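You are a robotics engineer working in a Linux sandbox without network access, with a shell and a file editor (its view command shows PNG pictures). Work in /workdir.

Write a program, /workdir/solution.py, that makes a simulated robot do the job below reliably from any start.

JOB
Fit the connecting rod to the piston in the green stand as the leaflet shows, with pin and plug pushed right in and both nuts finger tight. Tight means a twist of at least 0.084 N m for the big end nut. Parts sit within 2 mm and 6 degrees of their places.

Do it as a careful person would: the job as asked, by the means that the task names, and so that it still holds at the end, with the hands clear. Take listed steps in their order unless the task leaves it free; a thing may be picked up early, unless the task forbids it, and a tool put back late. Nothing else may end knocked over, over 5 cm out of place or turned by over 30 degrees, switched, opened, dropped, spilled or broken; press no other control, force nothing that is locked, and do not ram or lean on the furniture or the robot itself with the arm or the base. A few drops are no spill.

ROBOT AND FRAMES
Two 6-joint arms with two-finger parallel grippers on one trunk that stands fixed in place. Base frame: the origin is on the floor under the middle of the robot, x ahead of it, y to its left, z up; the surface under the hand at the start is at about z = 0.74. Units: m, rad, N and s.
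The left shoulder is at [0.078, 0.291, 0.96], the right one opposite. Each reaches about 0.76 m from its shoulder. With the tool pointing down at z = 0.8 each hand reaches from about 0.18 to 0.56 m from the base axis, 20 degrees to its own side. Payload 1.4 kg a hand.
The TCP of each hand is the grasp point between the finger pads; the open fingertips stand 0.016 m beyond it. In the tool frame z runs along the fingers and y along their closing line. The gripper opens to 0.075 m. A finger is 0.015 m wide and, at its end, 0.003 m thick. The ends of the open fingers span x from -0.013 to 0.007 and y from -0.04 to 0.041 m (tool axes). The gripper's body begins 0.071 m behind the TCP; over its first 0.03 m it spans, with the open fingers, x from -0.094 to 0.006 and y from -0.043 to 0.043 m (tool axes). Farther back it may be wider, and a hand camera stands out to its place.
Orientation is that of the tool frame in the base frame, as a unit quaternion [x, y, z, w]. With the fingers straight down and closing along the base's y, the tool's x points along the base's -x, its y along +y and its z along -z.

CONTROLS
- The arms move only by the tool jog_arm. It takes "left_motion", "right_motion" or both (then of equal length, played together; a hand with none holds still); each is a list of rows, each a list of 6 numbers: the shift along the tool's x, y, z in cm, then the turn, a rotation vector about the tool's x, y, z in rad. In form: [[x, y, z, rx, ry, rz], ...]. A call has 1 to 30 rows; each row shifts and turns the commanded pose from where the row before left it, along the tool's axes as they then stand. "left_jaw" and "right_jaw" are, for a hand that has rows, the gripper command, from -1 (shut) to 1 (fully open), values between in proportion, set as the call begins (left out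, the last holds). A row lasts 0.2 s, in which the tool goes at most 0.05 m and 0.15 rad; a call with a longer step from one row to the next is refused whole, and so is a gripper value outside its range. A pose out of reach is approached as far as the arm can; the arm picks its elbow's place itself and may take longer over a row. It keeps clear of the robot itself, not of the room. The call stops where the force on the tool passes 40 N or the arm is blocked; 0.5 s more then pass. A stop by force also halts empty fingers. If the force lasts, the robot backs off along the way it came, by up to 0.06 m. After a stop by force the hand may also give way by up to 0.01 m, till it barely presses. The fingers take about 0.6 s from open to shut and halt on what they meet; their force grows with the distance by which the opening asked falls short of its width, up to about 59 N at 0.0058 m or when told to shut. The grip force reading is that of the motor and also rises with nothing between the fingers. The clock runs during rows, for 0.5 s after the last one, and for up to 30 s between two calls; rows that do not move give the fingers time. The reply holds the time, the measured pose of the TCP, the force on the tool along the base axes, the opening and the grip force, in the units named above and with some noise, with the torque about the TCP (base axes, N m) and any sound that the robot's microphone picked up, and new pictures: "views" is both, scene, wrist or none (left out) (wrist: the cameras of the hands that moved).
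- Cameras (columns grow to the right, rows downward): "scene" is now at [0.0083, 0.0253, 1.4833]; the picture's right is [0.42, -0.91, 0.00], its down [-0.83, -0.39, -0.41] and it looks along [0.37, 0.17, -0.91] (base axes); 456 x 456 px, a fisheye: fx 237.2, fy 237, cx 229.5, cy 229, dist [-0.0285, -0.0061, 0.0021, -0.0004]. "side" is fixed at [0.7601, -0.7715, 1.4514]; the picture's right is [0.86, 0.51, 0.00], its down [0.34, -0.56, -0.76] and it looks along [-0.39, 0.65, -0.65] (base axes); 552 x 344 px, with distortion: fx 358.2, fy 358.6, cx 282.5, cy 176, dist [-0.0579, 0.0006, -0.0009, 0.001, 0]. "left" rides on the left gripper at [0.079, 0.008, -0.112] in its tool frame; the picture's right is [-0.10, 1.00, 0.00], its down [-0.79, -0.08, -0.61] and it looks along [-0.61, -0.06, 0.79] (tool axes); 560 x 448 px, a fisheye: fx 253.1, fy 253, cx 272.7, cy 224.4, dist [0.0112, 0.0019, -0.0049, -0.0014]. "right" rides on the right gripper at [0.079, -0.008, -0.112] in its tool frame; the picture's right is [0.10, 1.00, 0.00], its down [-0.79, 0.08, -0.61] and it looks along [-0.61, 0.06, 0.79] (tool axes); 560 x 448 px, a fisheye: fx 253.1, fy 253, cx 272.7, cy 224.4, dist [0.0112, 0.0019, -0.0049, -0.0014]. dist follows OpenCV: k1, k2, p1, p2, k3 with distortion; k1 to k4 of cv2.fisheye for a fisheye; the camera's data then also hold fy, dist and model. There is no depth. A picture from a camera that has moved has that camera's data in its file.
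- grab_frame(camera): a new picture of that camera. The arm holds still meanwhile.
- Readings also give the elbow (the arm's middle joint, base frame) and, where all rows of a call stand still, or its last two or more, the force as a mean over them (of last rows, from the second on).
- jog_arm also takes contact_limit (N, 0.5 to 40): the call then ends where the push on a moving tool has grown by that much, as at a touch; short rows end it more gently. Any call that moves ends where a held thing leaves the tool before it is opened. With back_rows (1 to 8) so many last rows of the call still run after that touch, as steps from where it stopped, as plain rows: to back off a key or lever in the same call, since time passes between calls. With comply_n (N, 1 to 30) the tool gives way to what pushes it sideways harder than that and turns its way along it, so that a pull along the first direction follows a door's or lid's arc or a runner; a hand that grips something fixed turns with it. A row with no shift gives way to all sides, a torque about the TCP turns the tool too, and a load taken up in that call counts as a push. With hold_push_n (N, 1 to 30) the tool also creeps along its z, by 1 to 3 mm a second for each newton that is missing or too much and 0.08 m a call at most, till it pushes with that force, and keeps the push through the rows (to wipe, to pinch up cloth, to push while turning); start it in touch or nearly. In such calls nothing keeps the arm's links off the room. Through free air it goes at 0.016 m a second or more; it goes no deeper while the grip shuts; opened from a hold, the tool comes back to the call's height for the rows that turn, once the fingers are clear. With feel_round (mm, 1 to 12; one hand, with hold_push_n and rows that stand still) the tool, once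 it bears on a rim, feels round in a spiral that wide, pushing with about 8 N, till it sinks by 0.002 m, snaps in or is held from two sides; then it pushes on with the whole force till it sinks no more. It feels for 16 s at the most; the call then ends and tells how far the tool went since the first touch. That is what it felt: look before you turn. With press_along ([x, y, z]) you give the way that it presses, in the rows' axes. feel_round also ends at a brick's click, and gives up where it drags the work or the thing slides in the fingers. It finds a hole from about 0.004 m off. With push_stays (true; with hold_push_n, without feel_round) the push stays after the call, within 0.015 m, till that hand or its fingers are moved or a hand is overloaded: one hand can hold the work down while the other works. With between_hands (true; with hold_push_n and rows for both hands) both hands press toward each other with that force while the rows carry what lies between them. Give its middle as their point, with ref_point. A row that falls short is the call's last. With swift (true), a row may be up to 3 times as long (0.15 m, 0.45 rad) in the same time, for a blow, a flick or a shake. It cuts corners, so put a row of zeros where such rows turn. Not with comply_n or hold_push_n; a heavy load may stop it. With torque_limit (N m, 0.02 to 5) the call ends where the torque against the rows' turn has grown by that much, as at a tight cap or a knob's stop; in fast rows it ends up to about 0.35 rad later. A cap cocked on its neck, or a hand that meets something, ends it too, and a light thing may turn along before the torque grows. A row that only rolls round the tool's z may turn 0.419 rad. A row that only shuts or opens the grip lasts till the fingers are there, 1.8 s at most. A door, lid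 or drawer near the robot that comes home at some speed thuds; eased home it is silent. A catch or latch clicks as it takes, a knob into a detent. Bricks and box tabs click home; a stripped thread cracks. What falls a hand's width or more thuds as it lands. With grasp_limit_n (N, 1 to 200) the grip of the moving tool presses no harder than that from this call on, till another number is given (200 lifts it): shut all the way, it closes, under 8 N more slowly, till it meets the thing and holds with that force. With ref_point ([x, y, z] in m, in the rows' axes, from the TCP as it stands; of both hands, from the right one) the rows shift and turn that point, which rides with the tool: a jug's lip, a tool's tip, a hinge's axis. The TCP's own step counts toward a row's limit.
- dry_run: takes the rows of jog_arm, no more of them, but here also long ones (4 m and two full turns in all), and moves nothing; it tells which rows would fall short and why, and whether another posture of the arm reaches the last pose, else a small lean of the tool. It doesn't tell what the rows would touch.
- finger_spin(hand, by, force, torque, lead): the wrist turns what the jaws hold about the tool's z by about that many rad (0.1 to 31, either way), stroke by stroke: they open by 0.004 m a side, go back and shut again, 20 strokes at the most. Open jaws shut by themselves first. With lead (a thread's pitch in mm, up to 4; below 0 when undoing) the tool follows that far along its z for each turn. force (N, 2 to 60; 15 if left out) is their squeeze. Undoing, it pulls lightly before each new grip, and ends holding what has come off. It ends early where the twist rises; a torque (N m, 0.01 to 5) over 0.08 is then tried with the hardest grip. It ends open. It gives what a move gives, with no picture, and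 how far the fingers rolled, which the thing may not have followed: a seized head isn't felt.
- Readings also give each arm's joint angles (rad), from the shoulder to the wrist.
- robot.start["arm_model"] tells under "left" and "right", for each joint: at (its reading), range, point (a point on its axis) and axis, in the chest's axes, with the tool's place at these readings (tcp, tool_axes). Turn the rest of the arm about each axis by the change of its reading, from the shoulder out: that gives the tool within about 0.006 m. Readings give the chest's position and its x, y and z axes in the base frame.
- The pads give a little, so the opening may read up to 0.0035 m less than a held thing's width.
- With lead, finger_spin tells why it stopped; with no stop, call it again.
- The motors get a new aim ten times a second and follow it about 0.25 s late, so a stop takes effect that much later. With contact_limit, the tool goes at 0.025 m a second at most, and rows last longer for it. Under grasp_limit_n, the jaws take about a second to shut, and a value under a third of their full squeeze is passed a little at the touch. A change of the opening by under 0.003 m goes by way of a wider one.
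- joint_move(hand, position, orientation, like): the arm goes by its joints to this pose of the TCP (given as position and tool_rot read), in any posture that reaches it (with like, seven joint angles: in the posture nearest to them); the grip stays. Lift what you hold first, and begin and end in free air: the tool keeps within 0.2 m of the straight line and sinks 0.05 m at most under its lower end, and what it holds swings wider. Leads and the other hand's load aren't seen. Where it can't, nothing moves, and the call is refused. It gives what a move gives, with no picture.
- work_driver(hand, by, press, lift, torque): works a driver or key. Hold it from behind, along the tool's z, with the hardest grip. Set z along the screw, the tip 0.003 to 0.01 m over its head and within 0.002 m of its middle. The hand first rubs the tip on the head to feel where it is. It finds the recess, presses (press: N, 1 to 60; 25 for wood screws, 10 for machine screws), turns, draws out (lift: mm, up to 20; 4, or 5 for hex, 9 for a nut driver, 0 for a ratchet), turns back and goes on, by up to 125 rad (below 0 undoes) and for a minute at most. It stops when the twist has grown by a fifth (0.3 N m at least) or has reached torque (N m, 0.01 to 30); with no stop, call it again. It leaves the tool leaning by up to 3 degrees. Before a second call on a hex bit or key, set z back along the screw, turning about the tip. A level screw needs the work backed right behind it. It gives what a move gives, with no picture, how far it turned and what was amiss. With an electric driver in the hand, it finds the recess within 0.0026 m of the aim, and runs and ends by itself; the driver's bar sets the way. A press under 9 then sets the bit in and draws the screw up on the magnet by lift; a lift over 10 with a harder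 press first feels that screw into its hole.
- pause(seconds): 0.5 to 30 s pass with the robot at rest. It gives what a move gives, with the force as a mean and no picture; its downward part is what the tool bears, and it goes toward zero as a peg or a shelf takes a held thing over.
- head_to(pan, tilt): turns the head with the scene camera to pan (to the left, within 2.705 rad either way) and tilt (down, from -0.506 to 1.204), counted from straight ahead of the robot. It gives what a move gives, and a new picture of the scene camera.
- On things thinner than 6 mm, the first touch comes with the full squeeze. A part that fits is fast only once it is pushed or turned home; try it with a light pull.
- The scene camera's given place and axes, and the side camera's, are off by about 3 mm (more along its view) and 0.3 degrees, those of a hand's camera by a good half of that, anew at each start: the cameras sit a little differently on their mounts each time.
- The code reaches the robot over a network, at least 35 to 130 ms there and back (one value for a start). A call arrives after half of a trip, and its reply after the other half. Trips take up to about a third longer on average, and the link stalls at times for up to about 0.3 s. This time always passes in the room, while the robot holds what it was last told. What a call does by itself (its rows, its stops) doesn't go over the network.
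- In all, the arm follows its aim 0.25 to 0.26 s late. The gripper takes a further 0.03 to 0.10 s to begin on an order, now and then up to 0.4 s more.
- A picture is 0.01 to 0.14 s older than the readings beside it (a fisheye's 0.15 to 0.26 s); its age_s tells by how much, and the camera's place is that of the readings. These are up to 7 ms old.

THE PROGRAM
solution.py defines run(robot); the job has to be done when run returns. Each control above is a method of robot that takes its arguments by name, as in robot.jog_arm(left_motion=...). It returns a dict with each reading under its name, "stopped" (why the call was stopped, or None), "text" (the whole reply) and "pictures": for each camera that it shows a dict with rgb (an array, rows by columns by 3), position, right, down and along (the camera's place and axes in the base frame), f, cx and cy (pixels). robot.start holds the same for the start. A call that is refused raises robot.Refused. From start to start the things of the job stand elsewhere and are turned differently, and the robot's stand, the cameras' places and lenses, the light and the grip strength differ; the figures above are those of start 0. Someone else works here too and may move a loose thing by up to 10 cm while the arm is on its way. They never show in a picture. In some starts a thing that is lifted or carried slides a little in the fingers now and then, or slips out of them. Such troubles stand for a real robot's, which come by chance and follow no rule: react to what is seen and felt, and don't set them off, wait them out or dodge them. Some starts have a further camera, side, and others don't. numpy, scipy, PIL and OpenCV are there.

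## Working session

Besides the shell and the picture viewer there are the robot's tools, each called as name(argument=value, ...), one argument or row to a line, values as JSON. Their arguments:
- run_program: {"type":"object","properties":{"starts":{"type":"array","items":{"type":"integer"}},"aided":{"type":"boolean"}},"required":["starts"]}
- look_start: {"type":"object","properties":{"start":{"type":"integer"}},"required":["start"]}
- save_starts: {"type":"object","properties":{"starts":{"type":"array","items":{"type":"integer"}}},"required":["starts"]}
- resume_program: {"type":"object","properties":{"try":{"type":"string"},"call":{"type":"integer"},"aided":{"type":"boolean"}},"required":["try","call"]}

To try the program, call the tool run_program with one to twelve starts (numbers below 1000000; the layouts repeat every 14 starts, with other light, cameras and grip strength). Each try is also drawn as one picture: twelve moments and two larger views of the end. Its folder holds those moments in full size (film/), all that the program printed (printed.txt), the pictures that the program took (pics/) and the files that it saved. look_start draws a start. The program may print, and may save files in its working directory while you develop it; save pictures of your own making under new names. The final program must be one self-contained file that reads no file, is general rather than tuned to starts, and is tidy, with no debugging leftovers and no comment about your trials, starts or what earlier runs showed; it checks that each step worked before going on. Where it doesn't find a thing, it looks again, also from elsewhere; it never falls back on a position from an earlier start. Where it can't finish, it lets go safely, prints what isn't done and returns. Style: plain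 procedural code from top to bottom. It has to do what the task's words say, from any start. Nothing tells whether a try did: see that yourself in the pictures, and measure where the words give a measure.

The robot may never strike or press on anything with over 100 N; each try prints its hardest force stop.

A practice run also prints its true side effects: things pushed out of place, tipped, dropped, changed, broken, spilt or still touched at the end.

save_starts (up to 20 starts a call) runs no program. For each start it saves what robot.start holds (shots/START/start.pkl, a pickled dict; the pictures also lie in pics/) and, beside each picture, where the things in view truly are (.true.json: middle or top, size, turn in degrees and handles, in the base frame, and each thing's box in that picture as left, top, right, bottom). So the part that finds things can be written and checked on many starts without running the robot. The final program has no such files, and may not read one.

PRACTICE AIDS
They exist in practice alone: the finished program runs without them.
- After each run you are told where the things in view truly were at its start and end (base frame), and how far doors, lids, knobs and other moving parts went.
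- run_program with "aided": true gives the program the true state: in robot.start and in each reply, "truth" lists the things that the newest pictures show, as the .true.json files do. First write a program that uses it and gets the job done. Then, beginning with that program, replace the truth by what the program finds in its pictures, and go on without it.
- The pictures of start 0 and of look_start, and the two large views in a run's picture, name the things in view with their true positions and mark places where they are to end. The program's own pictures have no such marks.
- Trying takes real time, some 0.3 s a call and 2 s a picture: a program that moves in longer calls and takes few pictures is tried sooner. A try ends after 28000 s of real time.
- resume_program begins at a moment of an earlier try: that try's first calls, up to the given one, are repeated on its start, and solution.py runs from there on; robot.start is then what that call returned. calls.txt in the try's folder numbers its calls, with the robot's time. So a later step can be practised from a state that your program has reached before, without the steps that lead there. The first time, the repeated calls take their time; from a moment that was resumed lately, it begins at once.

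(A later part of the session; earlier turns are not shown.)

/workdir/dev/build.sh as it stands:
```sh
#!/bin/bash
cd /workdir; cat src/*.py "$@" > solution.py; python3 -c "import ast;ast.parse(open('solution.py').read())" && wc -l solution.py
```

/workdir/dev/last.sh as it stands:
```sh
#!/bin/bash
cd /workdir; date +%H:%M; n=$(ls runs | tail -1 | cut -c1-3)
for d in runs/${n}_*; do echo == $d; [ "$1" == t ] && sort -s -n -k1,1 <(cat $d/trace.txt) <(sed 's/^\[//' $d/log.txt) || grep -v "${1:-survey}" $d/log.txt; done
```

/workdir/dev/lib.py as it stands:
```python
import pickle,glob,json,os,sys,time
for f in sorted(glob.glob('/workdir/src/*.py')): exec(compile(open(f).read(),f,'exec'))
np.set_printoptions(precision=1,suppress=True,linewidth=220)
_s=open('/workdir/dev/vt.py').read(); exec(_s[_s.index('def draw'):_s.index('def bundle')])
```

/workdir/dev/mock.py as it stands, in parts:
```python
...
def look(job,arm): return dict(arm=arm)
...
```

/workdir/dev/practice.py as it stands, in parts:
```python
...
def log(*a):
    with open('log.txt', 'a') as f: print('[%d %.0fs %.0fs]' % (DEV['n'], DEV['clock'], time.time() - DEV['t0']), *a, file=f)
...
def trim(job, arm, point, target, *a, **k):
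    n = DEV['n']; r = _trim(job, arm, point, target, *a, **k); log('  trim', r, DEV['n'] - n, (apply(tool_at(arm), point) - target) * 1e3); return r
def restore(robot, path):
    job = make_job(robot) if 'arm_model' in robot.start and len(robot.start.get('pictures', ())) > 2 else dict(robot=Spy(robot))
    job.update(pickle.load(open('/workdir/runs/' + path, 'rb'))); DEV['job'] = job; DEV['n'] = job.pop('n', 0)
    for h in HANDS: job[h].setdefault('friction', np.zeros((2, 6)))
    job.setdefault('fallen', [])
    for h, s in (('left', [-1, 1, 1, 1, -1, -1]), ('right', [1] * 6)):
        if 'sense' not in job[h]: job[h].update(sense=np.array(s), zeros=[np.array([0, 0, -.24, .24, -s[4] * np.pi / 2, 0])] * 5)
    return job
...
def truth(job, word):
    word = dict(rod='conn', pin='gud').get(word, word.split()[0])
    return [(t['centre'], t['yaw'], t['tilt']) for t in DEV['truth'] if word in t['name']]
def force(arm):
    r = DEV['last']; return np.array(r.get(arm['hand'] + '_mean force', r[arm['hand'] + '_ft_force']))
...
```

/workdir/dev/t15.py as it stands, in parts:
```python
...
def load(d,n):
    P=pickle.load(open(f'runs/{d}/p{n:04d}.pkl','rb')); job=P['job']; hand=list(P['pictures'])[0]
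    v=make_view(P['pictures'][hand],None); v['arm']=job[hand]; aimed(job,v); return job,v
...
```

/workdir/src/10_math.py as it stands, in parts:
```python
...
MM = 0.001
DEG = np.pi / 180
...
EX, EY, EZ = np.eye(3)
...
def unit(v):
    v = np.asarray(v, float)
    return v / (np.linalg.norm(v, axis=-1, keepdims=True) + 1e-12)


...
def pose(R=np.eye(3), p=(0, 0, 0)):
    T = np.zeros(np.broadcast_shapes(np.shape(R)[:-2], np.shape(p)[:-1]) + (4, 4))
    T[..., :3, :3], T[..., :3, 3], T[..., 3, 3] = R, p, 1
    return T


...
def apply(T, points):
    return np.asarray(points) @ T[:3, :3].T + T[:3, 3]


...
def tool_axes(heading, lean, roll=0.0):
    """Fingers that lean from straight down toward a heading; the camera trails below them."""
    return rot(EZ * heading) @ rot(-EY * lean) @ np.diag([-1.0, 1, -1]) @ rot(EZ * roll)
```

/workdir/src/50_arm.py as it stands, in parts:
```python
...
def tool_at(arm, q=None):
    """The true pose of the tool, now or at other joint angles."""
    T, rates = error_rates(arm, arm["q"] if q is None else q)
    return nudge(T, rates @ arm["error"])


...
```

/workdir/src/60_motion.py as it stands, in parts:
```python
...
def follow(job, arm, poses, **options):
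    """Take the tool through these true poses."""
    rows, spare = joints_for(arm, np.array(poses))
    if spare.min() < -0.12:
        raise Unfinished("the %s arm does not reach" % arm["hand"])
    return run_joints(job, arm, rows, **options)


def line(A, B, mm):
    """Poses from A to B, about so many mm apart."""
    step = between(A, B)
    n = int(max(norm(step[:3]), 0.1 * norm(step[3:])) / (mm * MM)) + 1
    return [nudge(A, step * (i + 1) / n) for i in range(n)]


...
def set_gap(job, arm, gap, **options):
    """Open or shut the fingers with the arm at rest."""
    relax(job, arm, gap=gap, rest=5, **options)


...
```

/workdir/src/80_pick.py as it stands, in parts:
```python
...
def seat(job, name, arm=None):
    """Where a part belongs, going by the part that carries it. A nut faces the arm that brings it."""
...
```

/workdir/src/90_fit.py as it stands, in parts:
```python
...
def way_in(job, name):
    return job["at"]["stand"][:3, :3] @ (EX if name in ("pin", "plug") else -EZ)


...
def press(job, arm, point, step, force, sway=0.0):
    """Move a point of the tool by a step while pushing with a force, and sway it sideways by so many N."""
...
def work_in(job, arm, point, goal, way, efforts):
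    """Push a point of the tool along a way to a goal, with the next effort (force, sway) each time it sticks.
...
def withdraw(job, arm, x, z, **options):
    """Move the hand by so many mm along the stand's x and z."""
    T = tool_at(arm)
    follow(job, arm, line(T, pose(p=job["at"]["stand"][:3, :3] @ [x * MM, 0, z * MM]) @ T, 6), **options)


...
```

```bash
cd /workdir; dev/last.sh "fit \[\|survey" | cut -c1-200
```

```text
18:43
== runs/024_start0
[151 276s 15s] recognise block 2 0.9106143370842862
[151 276s 15s] plan pin right 0.6 None 0.6265565298285232
[159 290s 29s]   trim True 3 [-0.5  0.7 -0. ]
[160 292s 32s]   shut 14.7 [-0.3  0.2 -0.1]
[161 295s 36s] grasp pin right 14.7 [0.3 0.  0.1 0.  0.  0. ]
[162 295s 37s] CHECKPOINT pin
[167 302s 50s] near [-52.3  -0.4  -1.3] [0.  1.5 0.1] lag [  2.4  -6.9   0.9 -11.4   8.6  -0.1]
[170 305s 54s]   trim True 3 [-0.7  0.9  0.4]
[179 313s 66s]   trim False 9 [-1.5 -0.3 -0.6]
[179 313s 66s] enter 0 0 [-49.7  -0.4  -0.7]
[180 315s 69s]   work 0.5 0 [ 0.2 -0.1  1.1]
[181 317s 72s]   work 1 0 [-8.7 -0.1  0.4]
[182 319s 74s]   work 1 0 [-0.9  0.5 -0.1]
[183 320s 76s]   work 1 0 [-0.6  0.5  0.5]
[184 324s 81s]   work 4 1 [ 1.4 -0.9  0.5]
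[188 328s 88s] at_seat pin True [-19.    0.1   0.2] [ 0.   0.7 -0.4] [([0.549, 0.0, 0.786], -91.0, 90)]
[188 328s 88s] CHECKPOINT pinin
[191 333s 92s]   trim True 1 [-0.1  1.1  0.4]
[192 335s 94s]   work 0.5 0 [-8.7 -0.2  3.3]
[193 337s 96s]   work 0.5 0 [-2.  -1.5  0.8]
[194 338s 99s]   work 0.5 0 [1.1 1.1 4.1]
[195 341s 101s] CHECKPOINT pindone
[198 349s 110s] recognise block 2 0.8855240446475808
[198 349s 110s] plan plug right 0.4 None 0.3805027760699635
[205 361s 125s]   trim True 1 [-0.5  0.1 -0.6]
[206 363s 126s]   shut 14.5 [0.7 0.6 0.1]
[207 366s 130s] grasp plug right 14.5 [-0.7  0.  -0.1  0.   0.   0. ]
[208 366s 131s] CHECKPOINT plug
[213 373s 146s] near [-25.4  -0.2  -1.9] [0.1 0.4 0.2] lag [ 1.2 -5.  -8.  -1.8  6.   0.2]
[217 378s 151s]   trim True 4 [-0.3 -0.6 -1.1]
[220 380s 156s]   trim True 3 [-0.4 -0.1  0.2]
[223 383s 159s]   trim True 3 [ 0.   0.6 -0.2]
[223 383s 159s] enter 0 0 [-17.7   0.5  -0.2]
[224 385s 162s]   work 0.5 0 [-2.9  0.2  2.8]
[225 387s 165s]   work 0.5 0 [-1.1  0.8  0.9]
[226 388s 166s]   work 0.5 0 [-0.9  0.6  0.8]
[227 392s 172s]   work 2 1 [ 2.8 -1.3  0.9]
[228 393s 175s]   work 1 0 [-1.7  0.4  0.4]
[229 396s 181s]   work 3 0.7 [-1.6  0.   0.6]
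[233 401s 189s] at_seat plug True [-5.   0.3  0.1] [ 0.   0.2 -0.4] [([0.548, 0.0, 0.786], -92.0, 89)]
[233 401s 189s]   copper 0.9494401
[233 401s 189s] CHECKPOINT plugin
[237 406s 193s]   trim True 2 [0.9 0.8 0.7]
[238 408s 196s]   work 1 0 [-4.6 -1.5  4.4]
[239 410s 199s]   work 1 0 [-4.1 -0.9  1.1]
[240 412s 201s]   work 4.0 0 [-4.  -1.1  1.9]
[241 415s 207s]   work 8 0.7 [-3.2 -1.7  3.1]
[241 415s 207s] poked 3.1529114913651908
[244 422s 216s] at_seat plug True [-0.5  0.1  0.2] [ 0.   0.1 -0.1] [([0.551, 0.0, 0.786], -90.0, 90)]
[244 422s 216s]   copper 0.7072768
[244 422s 216s] CHECKPOINT plugdone
[246 429s 226s] recognise shell 16 0.9540739022644397
[246 429s 226s] plan shell left 0.5 None 0.5314365551163829
[257 452s 250s]   trim True 3 [ 0.4 -0.1 -0.4]
[258 454s 253s]   shut 38.6 [-0.1  0.4  0.4]
[259 457s 257s] grasp shell left 38.6 [ 0.1  0.  -0.4  0.   0.   0. ]
[260 457s 259s] CHECKPOINT shell
[265 467s 277s] near [-0.5 -0.8 19.7] [-0.2  0.7 -0.4] lag [-1.1 -5.6 -1.3 -5.6 -4.9 -2.5]
[267 469s 281s]   trim True 2 [-0.5 -0.8  0.4]
[268 471s 283s] enter 0 0 [-0.7 -1.   8.6]
[269 472s 286s]   work 0.3 0 [-0.8 -0.7  0.3]
[270 475s 292s]   work 1 0.7 [-0.8 -0.9  0.7]
[274 480s 302s] at_seat shell True [-0.   0.   0.4] [ 1.6 -0.1 -0.2] [([0.57, 0.0, 0.881], 90.0, 2)]
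[274 480s 302s] CHECKPOINT shellin
[274 480s 302s] CHECKPOINT shelldone
[276 486s 309s] recognise cap 2 0.9074072391388416
[276 486s 309s] plan cap left 1.1 None 1.1438626227774162
[284 499s 326s]   trim True 4 [ 0.1 -0.1 -0. ]
[285 501s 329s]   shut 66.0 [-0.1 -0.5 -0.3]
[286 504s 334s] grasp cap left 66.0 [0.1 0.  0.3 0.  0.  0. ]
[287 504s 339s] CHECKPOINT cap
[292 512s 359s] near [-0.   0.6 47.3] [ 0.3 -0.   0.2] lag [  1.8 -20.8   2.3 -26.2   2.3   3. ]
[296 516s 365s]   trim True 4 [ 0.2  0.5 -0.6]
[297 518s 368s] enter 0 0 [-0.6  1.  35.3]
[298 519s 371s]   work 0.5 0 [-0.3  1.2  0.3]
[299 521s 375s]   work 1 0 [-0.5  1.5 26.5]
[300 523s 380s]   work 1 0 [-1.   1.7 20.4]
[301 525s 385s]   work 1 0 [-0.9  1.1 14.4]
[302 526s 389s]   work 1 0 [-0.9  0.7 13.5]
[303 530s 400s]   work 4 1 [-0.6  1.2  1.7]
[304 533s 410s]   work 4 1 [-0.6  0.7  1.5]
[305 537s 420s]   work 6 1.5 [-0.5  0.4  1.1]
[306 540s 429s]   work 7 2 [-0.6  0.3  1.2]
[310 545s 438s] at_seat cap True [-0.1 -0.2  0.7] [-0.1 -1.1  0.3] [([0.57, 0.0, 0.903], -89.0, 0)]
[310 545s 438s] CHECKPOINT capin
[310 545s 438s] CHECKPOINT capdone
[313 558s 451s] recognise nut 1 16 0.6427842081183535
[313 558s 451s] plan nut 1 right 0.7 None 0.6743225024348815
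[325 574s 468s]   trim True 6 [ 0.3 -0.1  0.5]
[326 575s 470s]   shut 12.200000000000001 [-0.4 -0.2 -0.5]
[327 578s 474s] grasp nut 1 right 12.200000000000001 [0.4 0.  0.5 0.  0.  0. ]
[328 578s 475s] CHECKPOINT nut 1
[333 586s 489s] near [-0.4  1.4 22.9] [ 0.2 -0.1  0. ] lag [ -0.2   1.7 -14.2   5.9   0.5  -4.8]
[334 587s 490s]   trim True 1 [-0.3 -0.6 -1.5]
[335 588s 492s] enter 0 0 [-0.4 -0.2 17.3]
[336 590s 495s]   work 0.5 0 [-0.9 -0.8  0.5]
[337 591s 498s]   work 0.5 0 [-1.3 -0.6  0.2]
[341 596s 505s] at_seat nut 1 True [ 0.1 -0.1  8.3] [-0.3  0.4 31.1] [([0.57, 0.026, 0.929], 3.0, 0), ([0.617, -0.313, 0.746], 2.0, 0)]
[341 596s 505s] CHECKPOINT nut 1in
[341 596s 506s] strokes 120 68 0.3347852347064206
[347 614s 526s] at_seat nut 1 True [ 0.1 -0.5  8.2] [  0.3   0.2 -30.5] [([0.57, 0.026, 0.929], 2.0, 0), ([0.617, -0.313, 0.746], 2.0, 0)]
[347 614s 526s]   trim True 0 [ 0.9 -2.  -1. ]
[348 620s 540s]   stroke [12.4] [ 0.8  1.8 -1.3 -8.9  6.6  2.3]
[349 625s 549s]   back [-0.4 -1.7  1.8 -1.  -2.6 -5.3] [ 0.2  1.2 -1.3]
[349 625s 549s]   trim True 0 [-0.3 -1.8  1.8]
[350 631s 563s]   stroke [12.4] [ 0.7  1.8  1.9 -5.3  6.4  3. ]
[351 636s 571s]   back [-0.1  1.2 -1.6  2.   2.2 -4.7] [ 0.3  0.5 -0.1]
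[351 636s 571s]   trim True 0 [-0.   1.1 -1.6]
[352 642s 585s]   stroke [12.4] [-0.3 -0.5 -1.2 -4.6  6.9  1.2]
[353 647s 598s]   back [ 0.8 -0.2 -1.2  0.8  3.4 -6.2] [-0.3  0.7  0.7]
[353 647s 598s]   trim True 0 [ 0.9 -0.3 -1.2]
[354 653s 612s]   stroke [12.4] [  0.4   0.9  -0.7 -10.3   6.8   2. ]
[355 658s 621s]   back [ 1.1 -2.5  0.9 -1.6 -1.7 -5.1] [-1.1  2.5  0. ]
[356 658s 624s] at_seat nut 1 True [ 0.3 -0.4  6.7] [ -0.2  -0.9 -30.4] [([0.57, 0.026, 0.927], -120.0, 0), ([0.617, -0.313, 0.746], 2.0, 0)]
[356 658s 624s]   trim True 0 [ 1.4 -2.2  1.2]
[357 664s 638s]   stroke [12.4] [ 0.  -1.  -0.8 -5.5  9.3 -0.3]
[358 670s 647s]   back [ 0.5  1.  -1.   2.6  2.  -5.2] [-1.5  1.8  0.8]
[358 670s 647s]   trim True 0 [ 0.5  0.9 -1. ]
[359 675s 661s]   stroke [12.4] [ 0.6  0.3 -1.2 -7.7 12.1  3.4]
[360 680s 672s]   back [-0.3 -1.6  0.2  1.9 -1.2 -7.1] [-1.3  3.   0.6]
[360 680s 672s]   trim True 0 [-0.3 -1.6  0.2]
[361 686s 686s]   stroke [12.4] [  0.6   1.7   0.  -12.9  12.1   6.2]
[362 691s 694s]   back [-0.7  0.3 -1.   0.9 -1.9 -5.2] [-0.8  2.8  1.3]
[362 691s 694s]   trim True 0 [-0.7  0.2 -1. ]
[363 697s 707s]   stroke [12.4] [ 0.3  1.1 -0.9 -9.4 14.7  2.4]
[364 702s 718s]   back [-0.5  0.5 -0.8  4.2 -0.4 -5.7] [-0.5  2.5  1.9]
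[365 702s 720s] at_seat nut 1 True [ 0.2 -0.6  4.9] [ 1.   0.1 22.9] [([0.57, 0.026, 0.926], 121.0, 0), ([0.617, -0.313, 0.746], 2.0, 0)]
[365 702s 720s]   trim True 0 [-0.3 -0.7 -0. ]
[366 709s 734s]   stroke [12.4] [ 0.6  1.3 -0.4 -9.2 11.5  1.9]
[367 714s 743s]   back [ 0.3  0.7 -0.8  3.   5.1 -6.6] [-0.7  2.1  2.5]
[367 714s 743s]   trim True 0 [ 0.3  0.6 -0.8]
[368 720s 756s]   stroke [12.4] [ 0.2 -0.5 -0.5 -6.7  7.   2.9]
[369 725s 764s]   back [-0.1  0.3  1.   0.5  0.8 -6.2] [-0.7  1.9  1.8]
[369 725s 764s]   trim True 0 [-0.1  0.2  1. ]
[370 731s 776s]   stroke [12.2] [  0.1  -0.8   1.  -12.3   8.   -0.7]
[371 736s 784s]   back [-0.5  0.9  0.6  0.5  2.4 -9.5] [-0.4  1.3  1.3]
[371 736s 784s]   trim True 0 [-0.4  0.8  0.6]
[372 742s 797s]   stroke [12.2] [  0.3   0.2   0.1 -12.5   5.1  -3.4]
[373 746s 804s]   back [-0.9 -0.8  1.1  2.1 -0.3 -5.5] [0.2 1.9 0.6]
[374 746s 806s] at_seat nut 1 True [ 0.1 -0.3  3.2] [ 0.4 -0.1 29.3] [([0.57, 0.026, 0.924], 1.0, 0), ([0.617, -0.313, 0.746], 2.0, 0)]
[374 746s 806s]   trim True 0 [-0.9 -1.4  1.6]
[375 753s 817s]   stroke [12.2] [  0.4   1.    1.1 -12.7  10.3   4.3]
[376 758s 826s]   back [ 0.4  0.3  0.3  1.4 -5.3 -6.6] [-0.1  1.7  0.3]
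[376 758s 826s]   trim True 0 [0.5 0.3 0.4]
[377 764s 841s]   stroke [12.2] [  0.3   0.5   0.6 -12.6   8.9   1.8]
[378 769s 851s]   back [ -1.6  -0.5  -2.7   3.8   1.2 -11.4] [0.9 2.1 2.2]
[379 770s 851s]   trim True 1 [ 1.8 -1.9  1.1]
[380 776s 864s]   stroke [12.2] [ -0.4  -3.5   2.3 -18.9   1.3  -5.4]
[381 781s 874s]   back [ 0.8  0.   1.2  1.6 -4.  -7.5] [0.4 2.2 1.3]
[381 781s 874s]   trim True 0 [ 0.8 -0.   1.3]
[382 787s 886s]   stroke [12.2] [  0.3  -1.1   1.  -11.9   5.3  -3. ]
[383 792s 895s]   back [-0.1 -0.7 -0.5  3.3 -3.2 -8.7] [0.4 2.7 1.6]
[384 792s 897s] at_seat nut 1 True [ 0.2 -0.5  1.6] [  0.3  -1.1 -31.2] [([0.57, 0.026, 0.922], -120.0, 0), ([0.617, -0.313, 0.746], 2.0, 0)]
[384 792s 897s]   trim True 0 [ 0.4 -0.  -0.1]
[387 800s 914s]   stroke [12.2 12.2 12.2] [-0.3 -1.9 -0.8 -8.5  5.1 -0.9]
[388 805s 923s]   back [ 0.6  0.5 -1.1  1.8  1.1 -8.5] [-0.1  2.4  2.3]
[388 805s 923s]   trim True 0 [ 0.6  0.4 -1.1]
[391 814s 941s]   stroke [12.2 12.2 12.2] [ 0.7  0.3 -1.7 -6.8  3.2  0.3]
[392 819s 949s]   back [-0.1  0.2  1.3  0.6  0.1 -9.7] [-0.   2.4  1.4]
[392 819s 949s]   trim True 0 [-0.   0.1  1.3]
[395 827s 965s]   stroke [13.1 13.1 13.8] [  0.9  -3.5   1.1 -11.4   7.3  -2.1]
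[396 832s 973s]   back [ 0.4  1.5 -0.9  5.   1.8 -6.7] [-0.4  1.4  2. ]
[396 832s 973s]   trim True 0 [ 0.5  1.4 -0.8]
[399 840s 991s]   stroke [13.1 12.9 13.8] [ 0.8 -4.  -0.8 -4.9 -0.8 -6. ]
[400 846s 1001s]   back [-0.3 -0.4 -0.7  6.1  1.7 -9. ] [-0.2  1.7  2.5]
[401 846s 1003s] at_seat nut 1 True [ 0.3 -0.3  0.8] [-0.5  1.7  3. ] [([0.57, 0.026, 0.921], -27.0, 0), ([0.617, -0.313, 0.746], 2.0, 0)]
[402 849s 1008s] CHECKPOINT nut 1done
```

View /workdir/runs/024_start0/film.png

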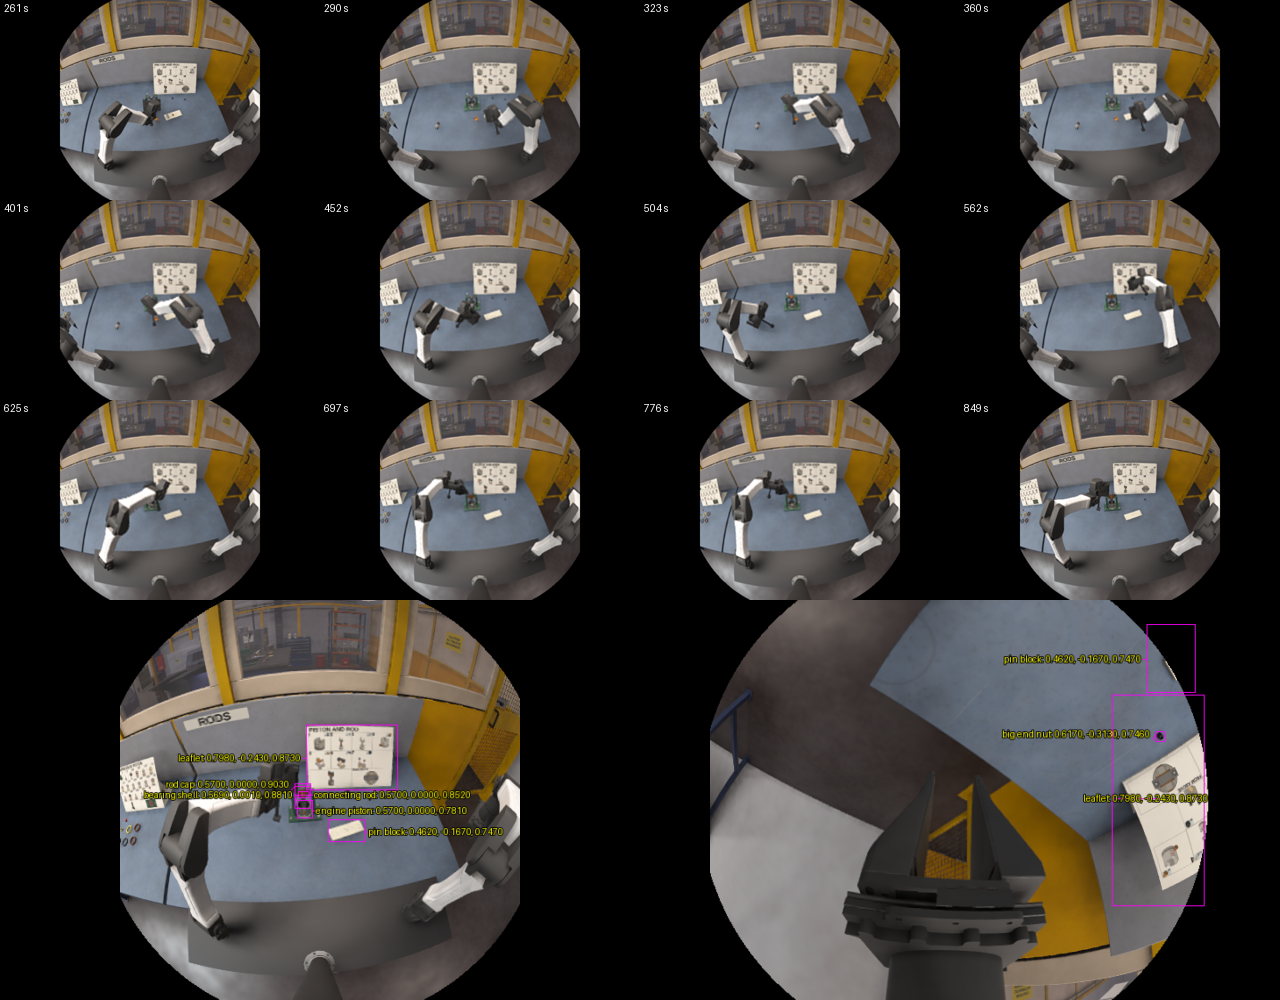

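```bash
cd /workdir; dev/last.sh t | awk '$1>=223 && $1<=244' | cut -c1-200; python3 - <<'E'
import pickle,glob
for f in sorted(glob.glob('/workdir/runs/024_start0/p*.pkl')):
    P=pickle.load(open(f,'rb'))
    print(f[-8:-4],[(t['name'][:6],t['centre'][0],t['yaw'],t['tilt']) for t in P['truth'] if t['name'] in('gudgeon pin','pin plug','engine piston')])
print(P['truth'])
E
```

```text
223 j2 r tip -46.8 1.1 41.5 | dq 1 -4 0 -1 -1 -0 | e -1 -30 -2 1 1 0 | g 14.5 28 | F 2 1 -1
223 383s 159s]   trim True 3 [ 0.   0.6 -0.2]
223 383s 159s] enter 0 0 [-17.7   0.5  -0.2]
224 j6 r tip -41.2 1.1 44.4 | dq -6 4 -18 3 -4 -7 | e -8 24 -25 -3 -1 -7 | g 14.5 28 | F -4 -2 1
224 385s 162s]   work 0.5 0 [-2.9  0.2  2.8]
225 j5 r tip -38.6 0.3 42.5 | dq -3 10 -13 4 -1 -3 | e -8 19 -20 -26 2 -6 | g 14.5 28 | F -3 -2 0
225 387s 165s]   work 0.5 0 [-1.1  0.8  0.9]
226 j4 r tip -38.3 0.0 42.5 | dq -2 0 -0 -0 -0 -0 | e -6 12 -20 -22 3 -6 | g 14.5 27 | F -3 -1 -0
226 388s 166s]   work 0.5 0 [-0.9  0.6  0.8]
227 j14 r tip -35.0 -0.9 42.4 | dq -7 4 -4 -8 -1 0 | e -9 -1 -25 -47 30 -6 | g 14.5 28 | F -4 -1 -1
227 392s 172s]   work 2 1 [ 2.8 -1.3  0.9]
228 j5 r tip -33.6 0.4 42.4 | dq -0 8 -17 13 -2 -2 | e -11 19 -25 -36 13 -6 | g 14.5 28 | F -6 -2 1
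228 393s 175s]   work 1 0 [-1.7  0.4  0.4]
229 j14 r tip -33.2 -0.2 42.6 | dq -1 -0 -1 2 1 -2 | e -19 -3 -34 -73 37 -4 | g 14.5 28 | F -6 -0 -0
229 396s 181s]   work 3 0.7 [-1.6  0.   0.6]
230 j2 r tip -32.8 -0.4 42.4 | dq -2 1 -1 0 -2 0 | e 1 -2 -1 -0 2 -0 | g 14.5 28 | F 1 -0 -0
231 j6 r tip -33.2 0.1 42.3 | dq -2 0 0 -0 0 -0 | e 1 -2 -3 0 -0 0 | g 28.5 0 | F -0 -1 -0
232 j6 r tip -45.9 2.1 43.8 | dq 19 -33 60 -29 12 15 | e 1 -7 0 7 1 3 | g 28.5 0 | F 0 0 -1
233 401s 189s]   fit ['stand'] 0.69 [ 0.1  0.4  0.2 -0.6 -1.8 -0.1]
233 401s 189s]   fit ['piston'] 0.64 [ 2.5  0.1 -0.8  0.   0.   0.3]
233 401s 189s]   fit ['plug'] 0.60 [-0.4  0.3  0.2 -0.2  3.7 -6. ]
233 401s 189s]   fit ['plug'] 0.69 [ 0.8  0.8  0.4 -0.2  0.6 -0.5]
233 401s 189s] at_seat plug True [-5.   0.3  0.1] [ 0.   0.2 -0.4] [([0.548, 0.0, 0.786], -92.0, 89)]
233 401s 189s]   copper 0.9494401
233 401s 189s] CHECKPOINT plugin
234 j6 r tip -45.8 1.5 43.7 | dq -0 -0 0 0 -0 0 | e 0 -1 -2 -0 0 -0 | g 0.0 46 | F -1 -1 0
235 j5 r tip -43.8 -1.7 41.8 | dq 4 -0 49 -94 28 -35 | e 2 -5 -3 1 -3 1 | g 0.0 45 | F 0 0 -0
236 j2 r tip -41.1 2.5 44.0 | dq 3 2 1 -25 -4 -0 | e -1 23 -3 -12 -12 0 | g 0.0 46 | F -1 0 1
237 j2 r tip -40.8 1.0 41.9 | dq 1 6 -0 -3 6 -0 | e -0 23 -2 3 18 -0 | g 0.0 45 | F -1 -1 0
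237 406s 193s]   trim True 2 [0.9 0.8 0.7]
238 j6 r tip -34.6 -0.5 45.5 | dq -9 2 -12 -2 -1 -7 | e -9 28 -30 -21 1 -8 | g 0.0 45 | F -6 -2 2
238 408s 196s]   work 1 0 [-4.6 -1.5  4.4]
239 j6 r tip -34.2 -0.1 42.3 | dq 2 14 -21 23 2 -0 | e -15 28 -26 -50 4 -9 | g 0.0 45 | F -9 -3 4
239 410s 199s]   work 1 0 [-4.1 -0.9  1.1]
240 j5 r tip -33.9 -0.6 43.1 | dq 1 1 -13 23 2 0 | e -28 21 -43 -97 40 -10 | g 0.0 46 | F -11 -3 3
240 412s 201s]   work 4.0 0 [-4.  -1.1  1.9]
241 j15 r tip -32.7 -1.7 44.3 | dq -0 -1 -3 2 6 -2 | e -40 -18 -55 -149 70 -2 | g 0.0 45 | F -13 -1 0
241 415s 207s]   work 8 0.7 [-3.2 -1.7  3.1]
241 415s 207s] poked 3.1529114913651908
242 j10 r tip -66.4 -0.3 48.3 | dq 53 -81 141 -46 40 43 | e -1 1 -5 6 -4 2 | g 0.0 45 | F 0 -0 0
243 j17 r tip -64.4 -25.9 97.5 | dq -307 -214 261 -269 -942 -710 | e 0 -0 -6 4 2 1 | g 75.0 0 | F -0 -0 0
244 422s 216s]   fit ['stand'] 0.75 [-0.4  0.6  0.  -0.5  0.3  1.1]
244 422s 216s]   fit ['piston'] 0.65 [-0.2 -0.6  0.3 -0.2 -0.3  0.1]
244 422s 216s]   fit ['plug'] 0.66 [-0.3  0.2  0.2  0.5  2.1 -0.7]
244 422s 216s] at_seat plug True [-0.5  0.1  0.2] [ 0.   0.1 -0.1] [([0.551, 0.0, 0.786], -90.0, 90)]
244 422s 216s]   copper 0.7072768
244 422s 216s] CHECKPOINT plugdone
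0151 [('gudgeo', 0.45, -76.0, 90), ('pin pl', 0.462, -76.0, 90), ('engine', 0.569, -90.0, 0)]
0155 [('gudgeo', 0.45, -76.0, 90), ('pin pl', 0.462, -76.0, 90), ('engine', 0.569, -90.0, 0)]
0162 [('gudgeo', 0.452, -76.0, 90), ('pin pl', 0.462, -77.0, 90), ('engine', 0.569, -90.0, 0)]
0165 [('gudgeo', 0.504, -89.0, 89), ('pin pl', 0.462, -77.0, 90), ('engine', 0.569, -90.0, 0)]
0167 [('gudgeo', 0.519, -90.0, 88), ('pin pl', 0.462, -77.0, 90), ('engine', 0.569, -90.0, 0)]
0188 [('gudgeo', 0.549, -91.0, 90), ('pin pl', 0.462, -77.0, 90), ('engine', 0.571, -90.0, 0)]
0198 [('gudgeo', 0.566, -91.0, 90), ('pin pl', 0.462, -77.0, 90), ('engine', 0.57, -91.0, 0)]
0200 [('gudgeo', 0.566, -91.0, 90), ('pin pl', 0.462, -77.0, 90), ('engine', 0.57, -91.0, 0)]
0203 [('gudgeo', 0.566, -91.0, 90), ('pin pl', 0.462, -77.0, 90), ('engine', 0.57, -91.0, 0)]
0208 [('gudgeo', 0.566, -91.0, 90), ('pin pl', 0.465, -77.0, 90), ('engine', 0.57, -91.0, 0)]
0211 [('gudgeo', 0.566, -91.0, 90), ('pin pl', 0.511, -91.0, 92), ('engine', 0.57, -91.0, 0)]
0213 [('gudgeo', 0.566, -91.0, 90), ('pin pl', 0.527, -91.0, 92), ('engine', 0.57, -91.0, 0)]
0233 [('gudgeo', 0.571, -90.0, 90), ('pin pl', 0.548, -92.0, 89), ('engine', 0.57, -91.0, 0)]
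0244 [('gudgeo', 0.571, -90.0, 90), ('pin pl', 0.551, -90.0, 90), ('engine', 0.571, -90.0, 0)]
0246 [('gudgeo', 0.571, -90.0, 90), ('pin pl', 0.551, -90.0, 90), ('engine', 0.571, -90.0, 0)]
0250 [('gudgeo', 0.571, -90.0, 90), ('pin pl', 0.551, -90.0, 90), ('engine', 0.571, -90.0, 0)]
0253 [('gudgeo', 0.571, -90.0, 90), ('pin pl', 0.551, -90.0, 90), ('engine', 0.571, -90.0, 0)]
0260 [('gudgeo', 0.571, -90.0, 90), ('pin pl', 0.551, -90.0, 90), ('engine', 0.571, -90.0, 0)]
0263 [('gudgeo', 0.571, -90.0, 90), ('pin pl', 0.551, -90.0, 90), ('engine', 0.571, -90.0, 0)]
0265 [('gudgeo', 0.571, -90.0, 90), ('pin pl', 0.551, -90.0, 90), ('engine', 0.571, -90.0, 0)]
0274 [('gudgeo', 0.571, -90.0, 90), ('pin pl', 0.551, -90.0, 90), ('engine', 0.57, -90.0, 0)]
0276 [('gudgeo', 0.571, -90.0, 90), ('pin pl', 0.551, -90.0, 90), ('engine', 0.57, -90.0, 0)]
0279 [('gudgeo', 0.571, -90.0, 90), ('pin pl', 0.551, -90.0, 90), ('engine', 0.57, -90.0, 0)]
0287 [('gudgeo', 0.571, -90.0, 90), ('pin pl', 0.551, -90.0, 90), ('engine', 0.57, -90.0, 0)]
0290 [('gudgeo', 0.571, -90.0, 90), ('pin pl', 0.551, -90.0, 90), ('engine', 0.57, -90.0, 0)]
0292 [('gudgeo', 0.571, -90.0, 90), ('pin pl', 0.551, -90.0, 90), ('engine', 0.57, -90.0, 0)]
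0310 [('gudgeo', 0.57, -89.0, 90), ('pin pl', 0.55, -90.0, 90), ('engine', 0.57, -90.0, 0)]
0313 [('gudgeo', 0.57, -89.0, 90), ('pin pl', 0.55, -90.0, 90), ('engine', 0.57, -90.0, 0)]
0315 [('gudgeo', 0.57, -89.0, 90), ('pin pl', 0.55, -90.0, 90), ('engine', 0.57, -90.0, 0)]
0318 [('gudgeo', 0.57, -89.0, 90), ('pin pl', 0.55, -90.0, 90), ('engine', 0.57, -90.0, 0)]
0328 [('gudgeo', 0.57, -89.0, 90), ('pin pl', 0.55, -90.0, 90), ('engine', 0.57, -90.0, 0)]
0331 [('gudgeo', 0.57, -89.0, 90), ('pin pl', 0.55, -90.0, 90), ('engine', 0.57, -90.0, 0)]
0333 [('gudgeo', 0.57, -89.0, 90), ('pin pl', 0.55, -90.0, 90), ('engine', 0.57, -90.0, 0)]
0341 [('gudgeo', 0.57, -90.0, 90), ('pin pl', 0.55, -90.0, 90), ('engine', 0.57, -90.0, 0)]
0345 [('gudgeo', 0.57, -90.0, 90), ('pin pl', 0.55, -90.0, 90), ('engine', 0.57, -90.0, 0)]
0347 [('gudgeo', 0.57, -90.0, 90), ('pin pl', 0.55, -90.0, 90), ('engine', 0.57, -90.0, 0)]
0356 [('gudgeo', 0.57, -90.0, 90), ('pin pl', 0.55, -90.0, 90), ('engine', 0.57, -90.0, 0)]
0365 [('gudgeo', 0.569, -90.0, 90), ('pin pl', 0.548, -90.0, 90), ('engine', 0.57, -90.0, 0)]
0374 [('gudgeo', 0.569, -90.0, 90), ('pin pl', 0.548, -90.0, 90), ('engine', 0.57, -90.0, 0)]
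0384 [('gudgeo', 0.57, -90.0, 90), ('pin pl', 0.548, -90.0, 90), ('engine', 0.57, -90.0, 0)]
0401 [('gudgeo', 0.569, -91.0, 90), ('pin pl', 0.548, -91.0, 90), ('engine', 0.57, -91.0, 0)]
[{'name': 'connecting rod', 'centre': [0.57, 0.0, 0.852], 'size': [0.066, 0.019, 0.158], 'yaw': 89.0, 'tilt': 0, 'foot_top_z': [0.773, 0.931]}, {'name': 'gudgeon pin', 'centre': [0.569, 0.0, 0.786], 'size': [0.016, 0.016, 0.041], 'yaw': -91.0, 'tilt': 90, 'foot_top_z': [0.777, 0.794]}, {'name': 'pin plug', 'centre': [0.548, 0.0, 0.786], 'size': [0.016, 0.016, 0.02], 'yaw': -91.0, 'tilt': 90, 'foot_top_z': [0.775, 0.796]}, {'name': 'bearing shell', 'centre': [0.57, 0.0, 0.881], 'size': [0.04, 0.025, 0.02], 'yaw': 89.0, 'tilt': 1, 'foot_top_z': [0.871, 0.891]}, {'name': 'rod cap', 'centre': [0.57, 0.0, 0.903], 'size': [0.066, 0.019, 0.024], 'yaw': -90.0, 'tilt': 0, 'foot_top_z': [0.891, 0.915]}, {'name': 'big end nut', 'centre': [0.57, 0.026, 0.921], 'size': [0.013, 0.015, 0.013], 'yaw': -27.0, 'tilt': 0, 'foot_top_z': [0.915, 0.928]}, {'name': 'big end nut', 'centre': [0.617, -0.313, 0.746], 'size': [0.013, 0.015, 0.013], 'yaw': 2.0, 'tilt': 0, 'foot_top_z': [0.74, 0.753]}, {'name': 'engine piston', 'centre': [0.57, 0.0, 0.781], 'size': [0.06, 0.06, 0.054], 'yaw': -91.0, 'tilt': 0, 'foot_top_z': [0.754, 0.808]}, {'name': 'pin block', 'centre': [0.462, -0.167, 0.747], 'size': [0.146, 0.056, 0.014], 'yaw': -77.0, 'tilt': 0, 'foot_top_z': [0.74, 0.754]}, {'name': 'leaflet', 'centre': [0.798, -0.243, 0.873], 'size': [0.42, 0.193, 0.265], 'yaw': -93.0, 'tilt': 0, 'foot_top_z': [0.74, 1.005]}]
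```

```bash
cd /workdir; cat > dev/x4.py <<'E'
@guarded
def run(robot):
    job = restore(robot, '024_start0/ck_233.pkl'); arm = job['right']
    head, way = apply(seat(job, "plug"), -EX * 10 * MM), way_in(job, "plug")
    corner = np.array([-6.5, 0, 15.5]) * MM
    R = job["at"]["stand"][:3, :3] @ tool_axes(0, 61 * DEG)
    set_gap(job, arm, 0)
    follow(job, arm, line(tool_at(arm), pose(R, head - 16 * MM * way - R @ corner), 4))
    trim(job, arm, corner, head - 12 * MM * way, way, 3, 1.5)
    work_in(job, arm, corner, head + 3 * MM * way, way, [(1, 0)])
    for f in (4, 8, 12, 16, 20, 25, 30, 35):
        press(job, arm, corner, way * MM, f * unit(way - 0.4 * EZ)); F = force(arm)
        look(job, arm)
        log(f, F, (apply(tool_at(arm), corner) - head) * 1e3, truth(job, 'plug'), truth(job, 'pin'), truth(job, 'engine'))
    withdraw(job, arm, -35, 0); look(job, arm); log(truth(job, 'plug'), truth(job, 'pin'), truth(job, 'engine'))
E
dev/build.sh dev/practice.py dev/x4.py
```

```text
1924 solution.py
```

resume_program(
  try="024_start0",
  call=233,
  aided=true,
)

```text
start 0: the program ran to its end; ended at 424 s after 24 calls; force stops 1, the hardest at 42 N; side effects: none; picture: runs/025_start0/film.png
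truly, at the start (base frame, m): connecting rod middle [0.432, 0.104, 0.749], turned -76.0 degrees; gudgeon pin middle [0.45, -0.119, 0.758], turned -76.0 degrees; pin plug middle [0.462, -0.163, 0.758], turned -76.0 degrees; bearing shell middle [0.437, -0.025, 0.75], turned 27.0 degrees; rod cap middle [0.402, 0.307, 0.752], turned -13.0 degrees; big end nut middle [0.645, -0.196, 0.746], turned 20.0 degrees; big end nut middle [0.617, -0.313, 0.746], turned 2.0 degrees; engine piston middle [0.57, 0.0, 0.781], turned -90.0 degrees; pin block middle [0.462, -0.167, 0.747], turned -76.0 degrees
truly, at the end (base frame, m): connecting rod middle [0.57, 0.0, 0.852], turned 90.0 degrees; gudgeon pin middle [0.571, 0.0, 0.786], turned -90.0 degrees; pin plug middle [0.551, 0.0, 0.786], turned -90.0 degrees; bearing shell middle [0.437, -0.025, 0.75], turned 27.0 degrees; rod cap middle [0.402, 0.307, 0.752], turned -13.0 degrees; big end nut middle [0.645, -0.196, 0.746], turned 20.0 degrees; big end nut middle [0.617, -0.313, 0.746], turned 2.0 degrees; engine piston middle [0.57, 0.0, 0.781], turned -90.0 degrees; pin block middle [0.462, -0.167, 0.747], turned -77.0 degrees; leaflet middle [0.798, -0.243, 0.873], turned -93.0 degrees
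```

```bash
cd /workdir; dev/last.sh t | cut -c1-220
```

```text
18:50
== runs/025_start0
234 j6 r tip -45.2 1.0 44.4 | dq -1 -1 -1 2 4 7 | e 0 -1 -1 -2 -4 -6 | g 0.0 46 | F -0 -0 -0
235 j9 r tip -47.2 0.2 42.1 | dq 44 6 194 -400 122 -103 | e -0 -3 -4 1 -4 -2 | g 0.0 45 | F 0 0 -0
236 j2 r tip -43.8 -0.0 41.6 | dq -1 12 -0 -29 11 1 | e 0 19 -2 -16 14 -1 | g 0.0 45 | F 0 0 2
236 406s 185s]   trim True 1 [-0.1  0.1  1.2]
237 j6 r tip -32.1 1.0 50.2 | dq -13 5 -28 -10 4 -0 | e -5 22 -14 -9 -8 -13 | g 0.0 45 | F -2 -1 2
237 408s 188s]   work 1 0 [-2.9 -0.1  9.9]
238 j6 r tip -31.5 0.4 49.5 | dq 2 5 -4 -1 7 -8 | e -15 39 -31 -42 -6 -0 | g 0.0 45 | F -10 -3 6
238 410s 191s]   work 1 0 [-2.3 -0.7  9.2]
239 j4 r tip -31.0 0.1 49.5 | dq 1 1 -2 0 1 -2 | e -22 15 -21 -34 17 -1 | g 0.0 46 | F -8 -1 3
240 411s 195s] 4 [-7.9 -0.9  3.1] [ 0.9 -0.5  9.2] [([0.552, 0.001, 0.786], -91.0, 90)] [([0.571, 0.0, 0.786], -91.0, 90)] [([0.571, 0.0, 0.781], -91.0, 0)]
241 j4 r tip -31.0 0.1 49.3 | dq 1 1 0 -1 1 0 | e -39 25 -31 -53 30 -3 | g 0.0 45 | F -11 -1 5
242 412s 200s] 8 [-10.7  -1.    5. ] [ 0.9 -0.6  9. ] [([0.552, 0.0, 0.786], -91.0, 90)] [([0.571, 0.0, 0.786], -91.0, 90)] [([0.571, 0.0, 0.781], -91.0, 0)]
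243 j4 r tip -30.7 -0.7 49.9 | dq 1 -1 1 -1 4 -0 | e -54 34 -39 -72 38 -3 | g 0.0 45 | F -15 -1 7
244 414s 204s] 12 [-15.   -1.2   6.6] [ 1.1 -1.2  9.6] [([0.552, 0.0, 0.787], -91.0, 89)] [([0.571, 0.0, 0.786], -91.0, 89)] [([0.571, 0.0, 0.782], -91.0, 1)]
245 j4 r tip -30.5 -0.9 49.8 | dq 0 1 -1 1 1 -0 | e -69 38 -44 -92 49 -3 | g 0.0 45 | F -20 -2 8
246 415s 210s] 16 [-19.5  -1.6   7.8] [ 1.2 -1.2  9.5] [([0.552, 0.0, 0.787], -91.0, 89)] [([0.571, 0.0, 0.786], -91.0, 89)] [([0.571, 0.0, 0.782], -91.0, 1)]
247 j4 r tip -30.5 -1.0 49.9 | dq 1 0 -0 -0 3 0 | e -85 44 -51 -110 55 -3 | g 0.0 45 | F -22 -1 9
248 417s 216s] 20 [-22.2  -1.4   9.4] [ 1.4 -1.6  9.6] [([0.552, 0.0, 0.787], -91.0, 88)] [([0.572, 0.0, 0.786], -91.0, 89)] [([0.571, 0.0, 0.782], -91.0, 1)]
249 j4 r tip -29.5 -1.5 50.8 | dq -0 0 0 -6 3 -3 | e -104 50 -59 -128 66 -0 | g 0.0 46 | F -26 -0 11
250 418s 221s] 25 [-26.4  -0.5  11.1] [ 2.1 -1.7 10.6] [([0.553, 0.0, 0.788], -91.0, 87)] [([0.572, 0.0, 0.787], -91.0, 88)] [([0.571, 0.0, 0.782], -91.0, 2)]
251 j4 r tip -29.3 -2.0 50.5 | dq 0 2 -1 -0 4 -2 | e -123 55 -65 -154 73 -1 | g 0.0 46 | F -33 -1 14
252 420s 226s] 30 [-33.1  -0.8  13.7] [ 2.4 -2.3 10.3] [([0.553, 0.0, 0.788], -91.0, 87)] [([0.572, 0.0, 0.787], -91.0, 87)] [([0.572, 0.0, 0.782], -90.0, 3)]
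253 j5 r tip -36.8 7.1 50.1 | dq 23 -2 -4 18 5 -3 | e -163 64 -70 -195 80 2 | g 0.0 0 | F -36 -2 14
253 421s 229s] NOTE jog_arm stopped in row 5 (right hand): the force on the tool passed its limit at 42 N (the readings are from after the stop); the commanded pose is now the measured one stopped in row 5 (right hand): 
254 j0 r tip -31.1 1.4 50.1 | dq -15 5 -3 -8 -0 2 | e -3 1 0 -1 3 -1 | g 0.0 0 | F -1 0 0
255 422s 232s] 35 [-0.8  0.   0. ] [0.4 1.4 9.9] [([0.551, 0.0, 0.786], -90.0, 90)] [([0.571, 0.0, 0.786], -90.0, 90)] [([0.571, 0.0, 0.781], -90.0, 0)]
256 j9 r tip -64.3 3.2 54.1 | dq 57 -67 122 -38 50 40 | e -0 -1 -1 4 -4 3 | g 0.0 0 | F 0 1 -1
257 424s 237s] [([0.551, 0.0, 0.786], -90.0, 90)] [([0.571, 0.0, 0.786], -90.0, 90)] [([0.57, 0.0, 0.781], -90.0, 0)]
```

```bash
cd /workdir; python3 dev/pv.py 024_start0 200 244 names=plug zoom=plug m=12 size=480x400 cols=2 sight=plug && cp v/a.png v/b.png; python3 dev/pv.py 024_start0 200 244 names=plug zoom=plug m=12 raw=1 size=480x400 cols=2 sight=plug; python3 - <<'E'
import cv2,numpy as np
a=np.vstack([cv2.imread('/workdir/v/a.png'),cv2.imread('/workdir/v/b.png')]); cv2.imwrite('/workdir/v/a.png',a)
E
ls v pics | head -80
```

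```text
pics:

v:
a.png
b.png
c.png
s0.png
scenes.png
```

View /workdir/v/a.png

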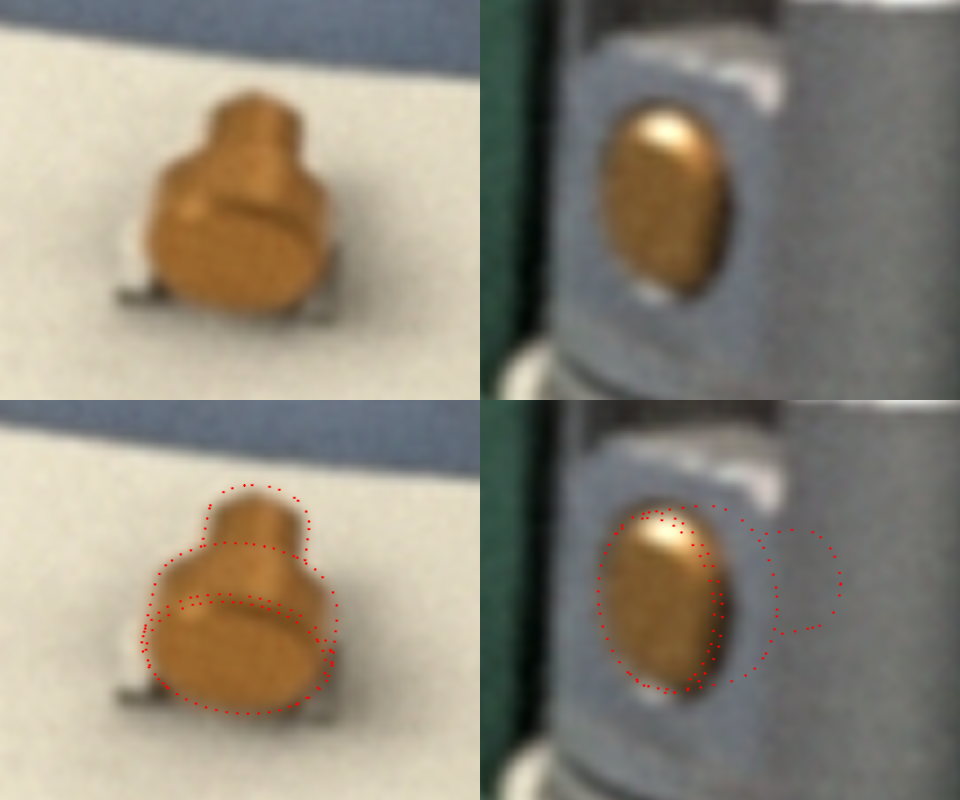

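```bash
cd /workdir; ls runs | tr '\n' ' '; echo; grep -il leaflet dev/*.py; for d in runs/00[1-4]*; do echo $d $(ls $d/pics | grep png | wc -l); done
```

```text
002_start0 003_start0 003_start1 003_start2 004_start0 004_start1 004_start2 004_start7 005_start0 005_start14 005_start28 006_start0 006_start14 006_start28 006_start42 006_start56 006_start70 007_start0 007_start1 007_start10 007_start11 007_start2 007_start3 007_start4 007_start5 007_start6 007_start7 007_start8 007_start9 008_start2 009_start0 009_start10 010_start0 010_start10 011_start0 011_start2 012_start0 013_start0 014_start0 015_start0 016_start0 016_start2 017_start0 018_start0 019_start0 020_start0 021_start0 022_start0 023_start0 024_start0 025_start0 
dev/t3.py
dev/t4.py
dev/x2.py
dev/x3.py
runs/002_start0 22
runs/003_start0 4
runs/003_start1 4
runs/003_start2 4
runs/004_start0 19
runs/004_start1 4
runs/004_start2 4
runs/004_start7 4
```

```bash
cd /workdir; python3 - <<'E'
import cv2,glob,numpy as np
R=[]
for f in glob.glob('runs/*/pics/*.png'):
    if 'scene' in f or 'side' in f: continue
    im=cv2.imread(f); R.append(((im.min(2)>185).mean(),f))
R.sort(reverse=True); print(R[:8])
ims=[cv2.imread(f)[::-1,::-1] for _,f in R[:6]]
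cv2.imwrite('v/a.png',np.vstack([np.hstack(ims[:3]),np.hstack(ims[3:])]))
E
```

```text
[(np.float64(0.15907206632653062), 'runs/006_start14/pics/030_left.png'), (np.float64(0.15583545918367347), 'runs/006_start14/pics/026_left.png'), (np.float64(0.15516183035714284), 'runs/006_start14/pics/018_left.png'), (np.float64(0.15436463647959184), 'runs/007_start3/pics/021_right.png'), (np.float64(0.14107541454081632), 'runs/006_start14/pics/047_left.png'), (np.float64(0.13938536352040817), 'runs/006_start28/pics/074_right.png'), (np.float64(0.1374202806122449), 'runs/006_start14/pics/036_left.png'), (np.float64(0.13728874362244897), 'runs/006_start28/pics/022_left.png')]
```

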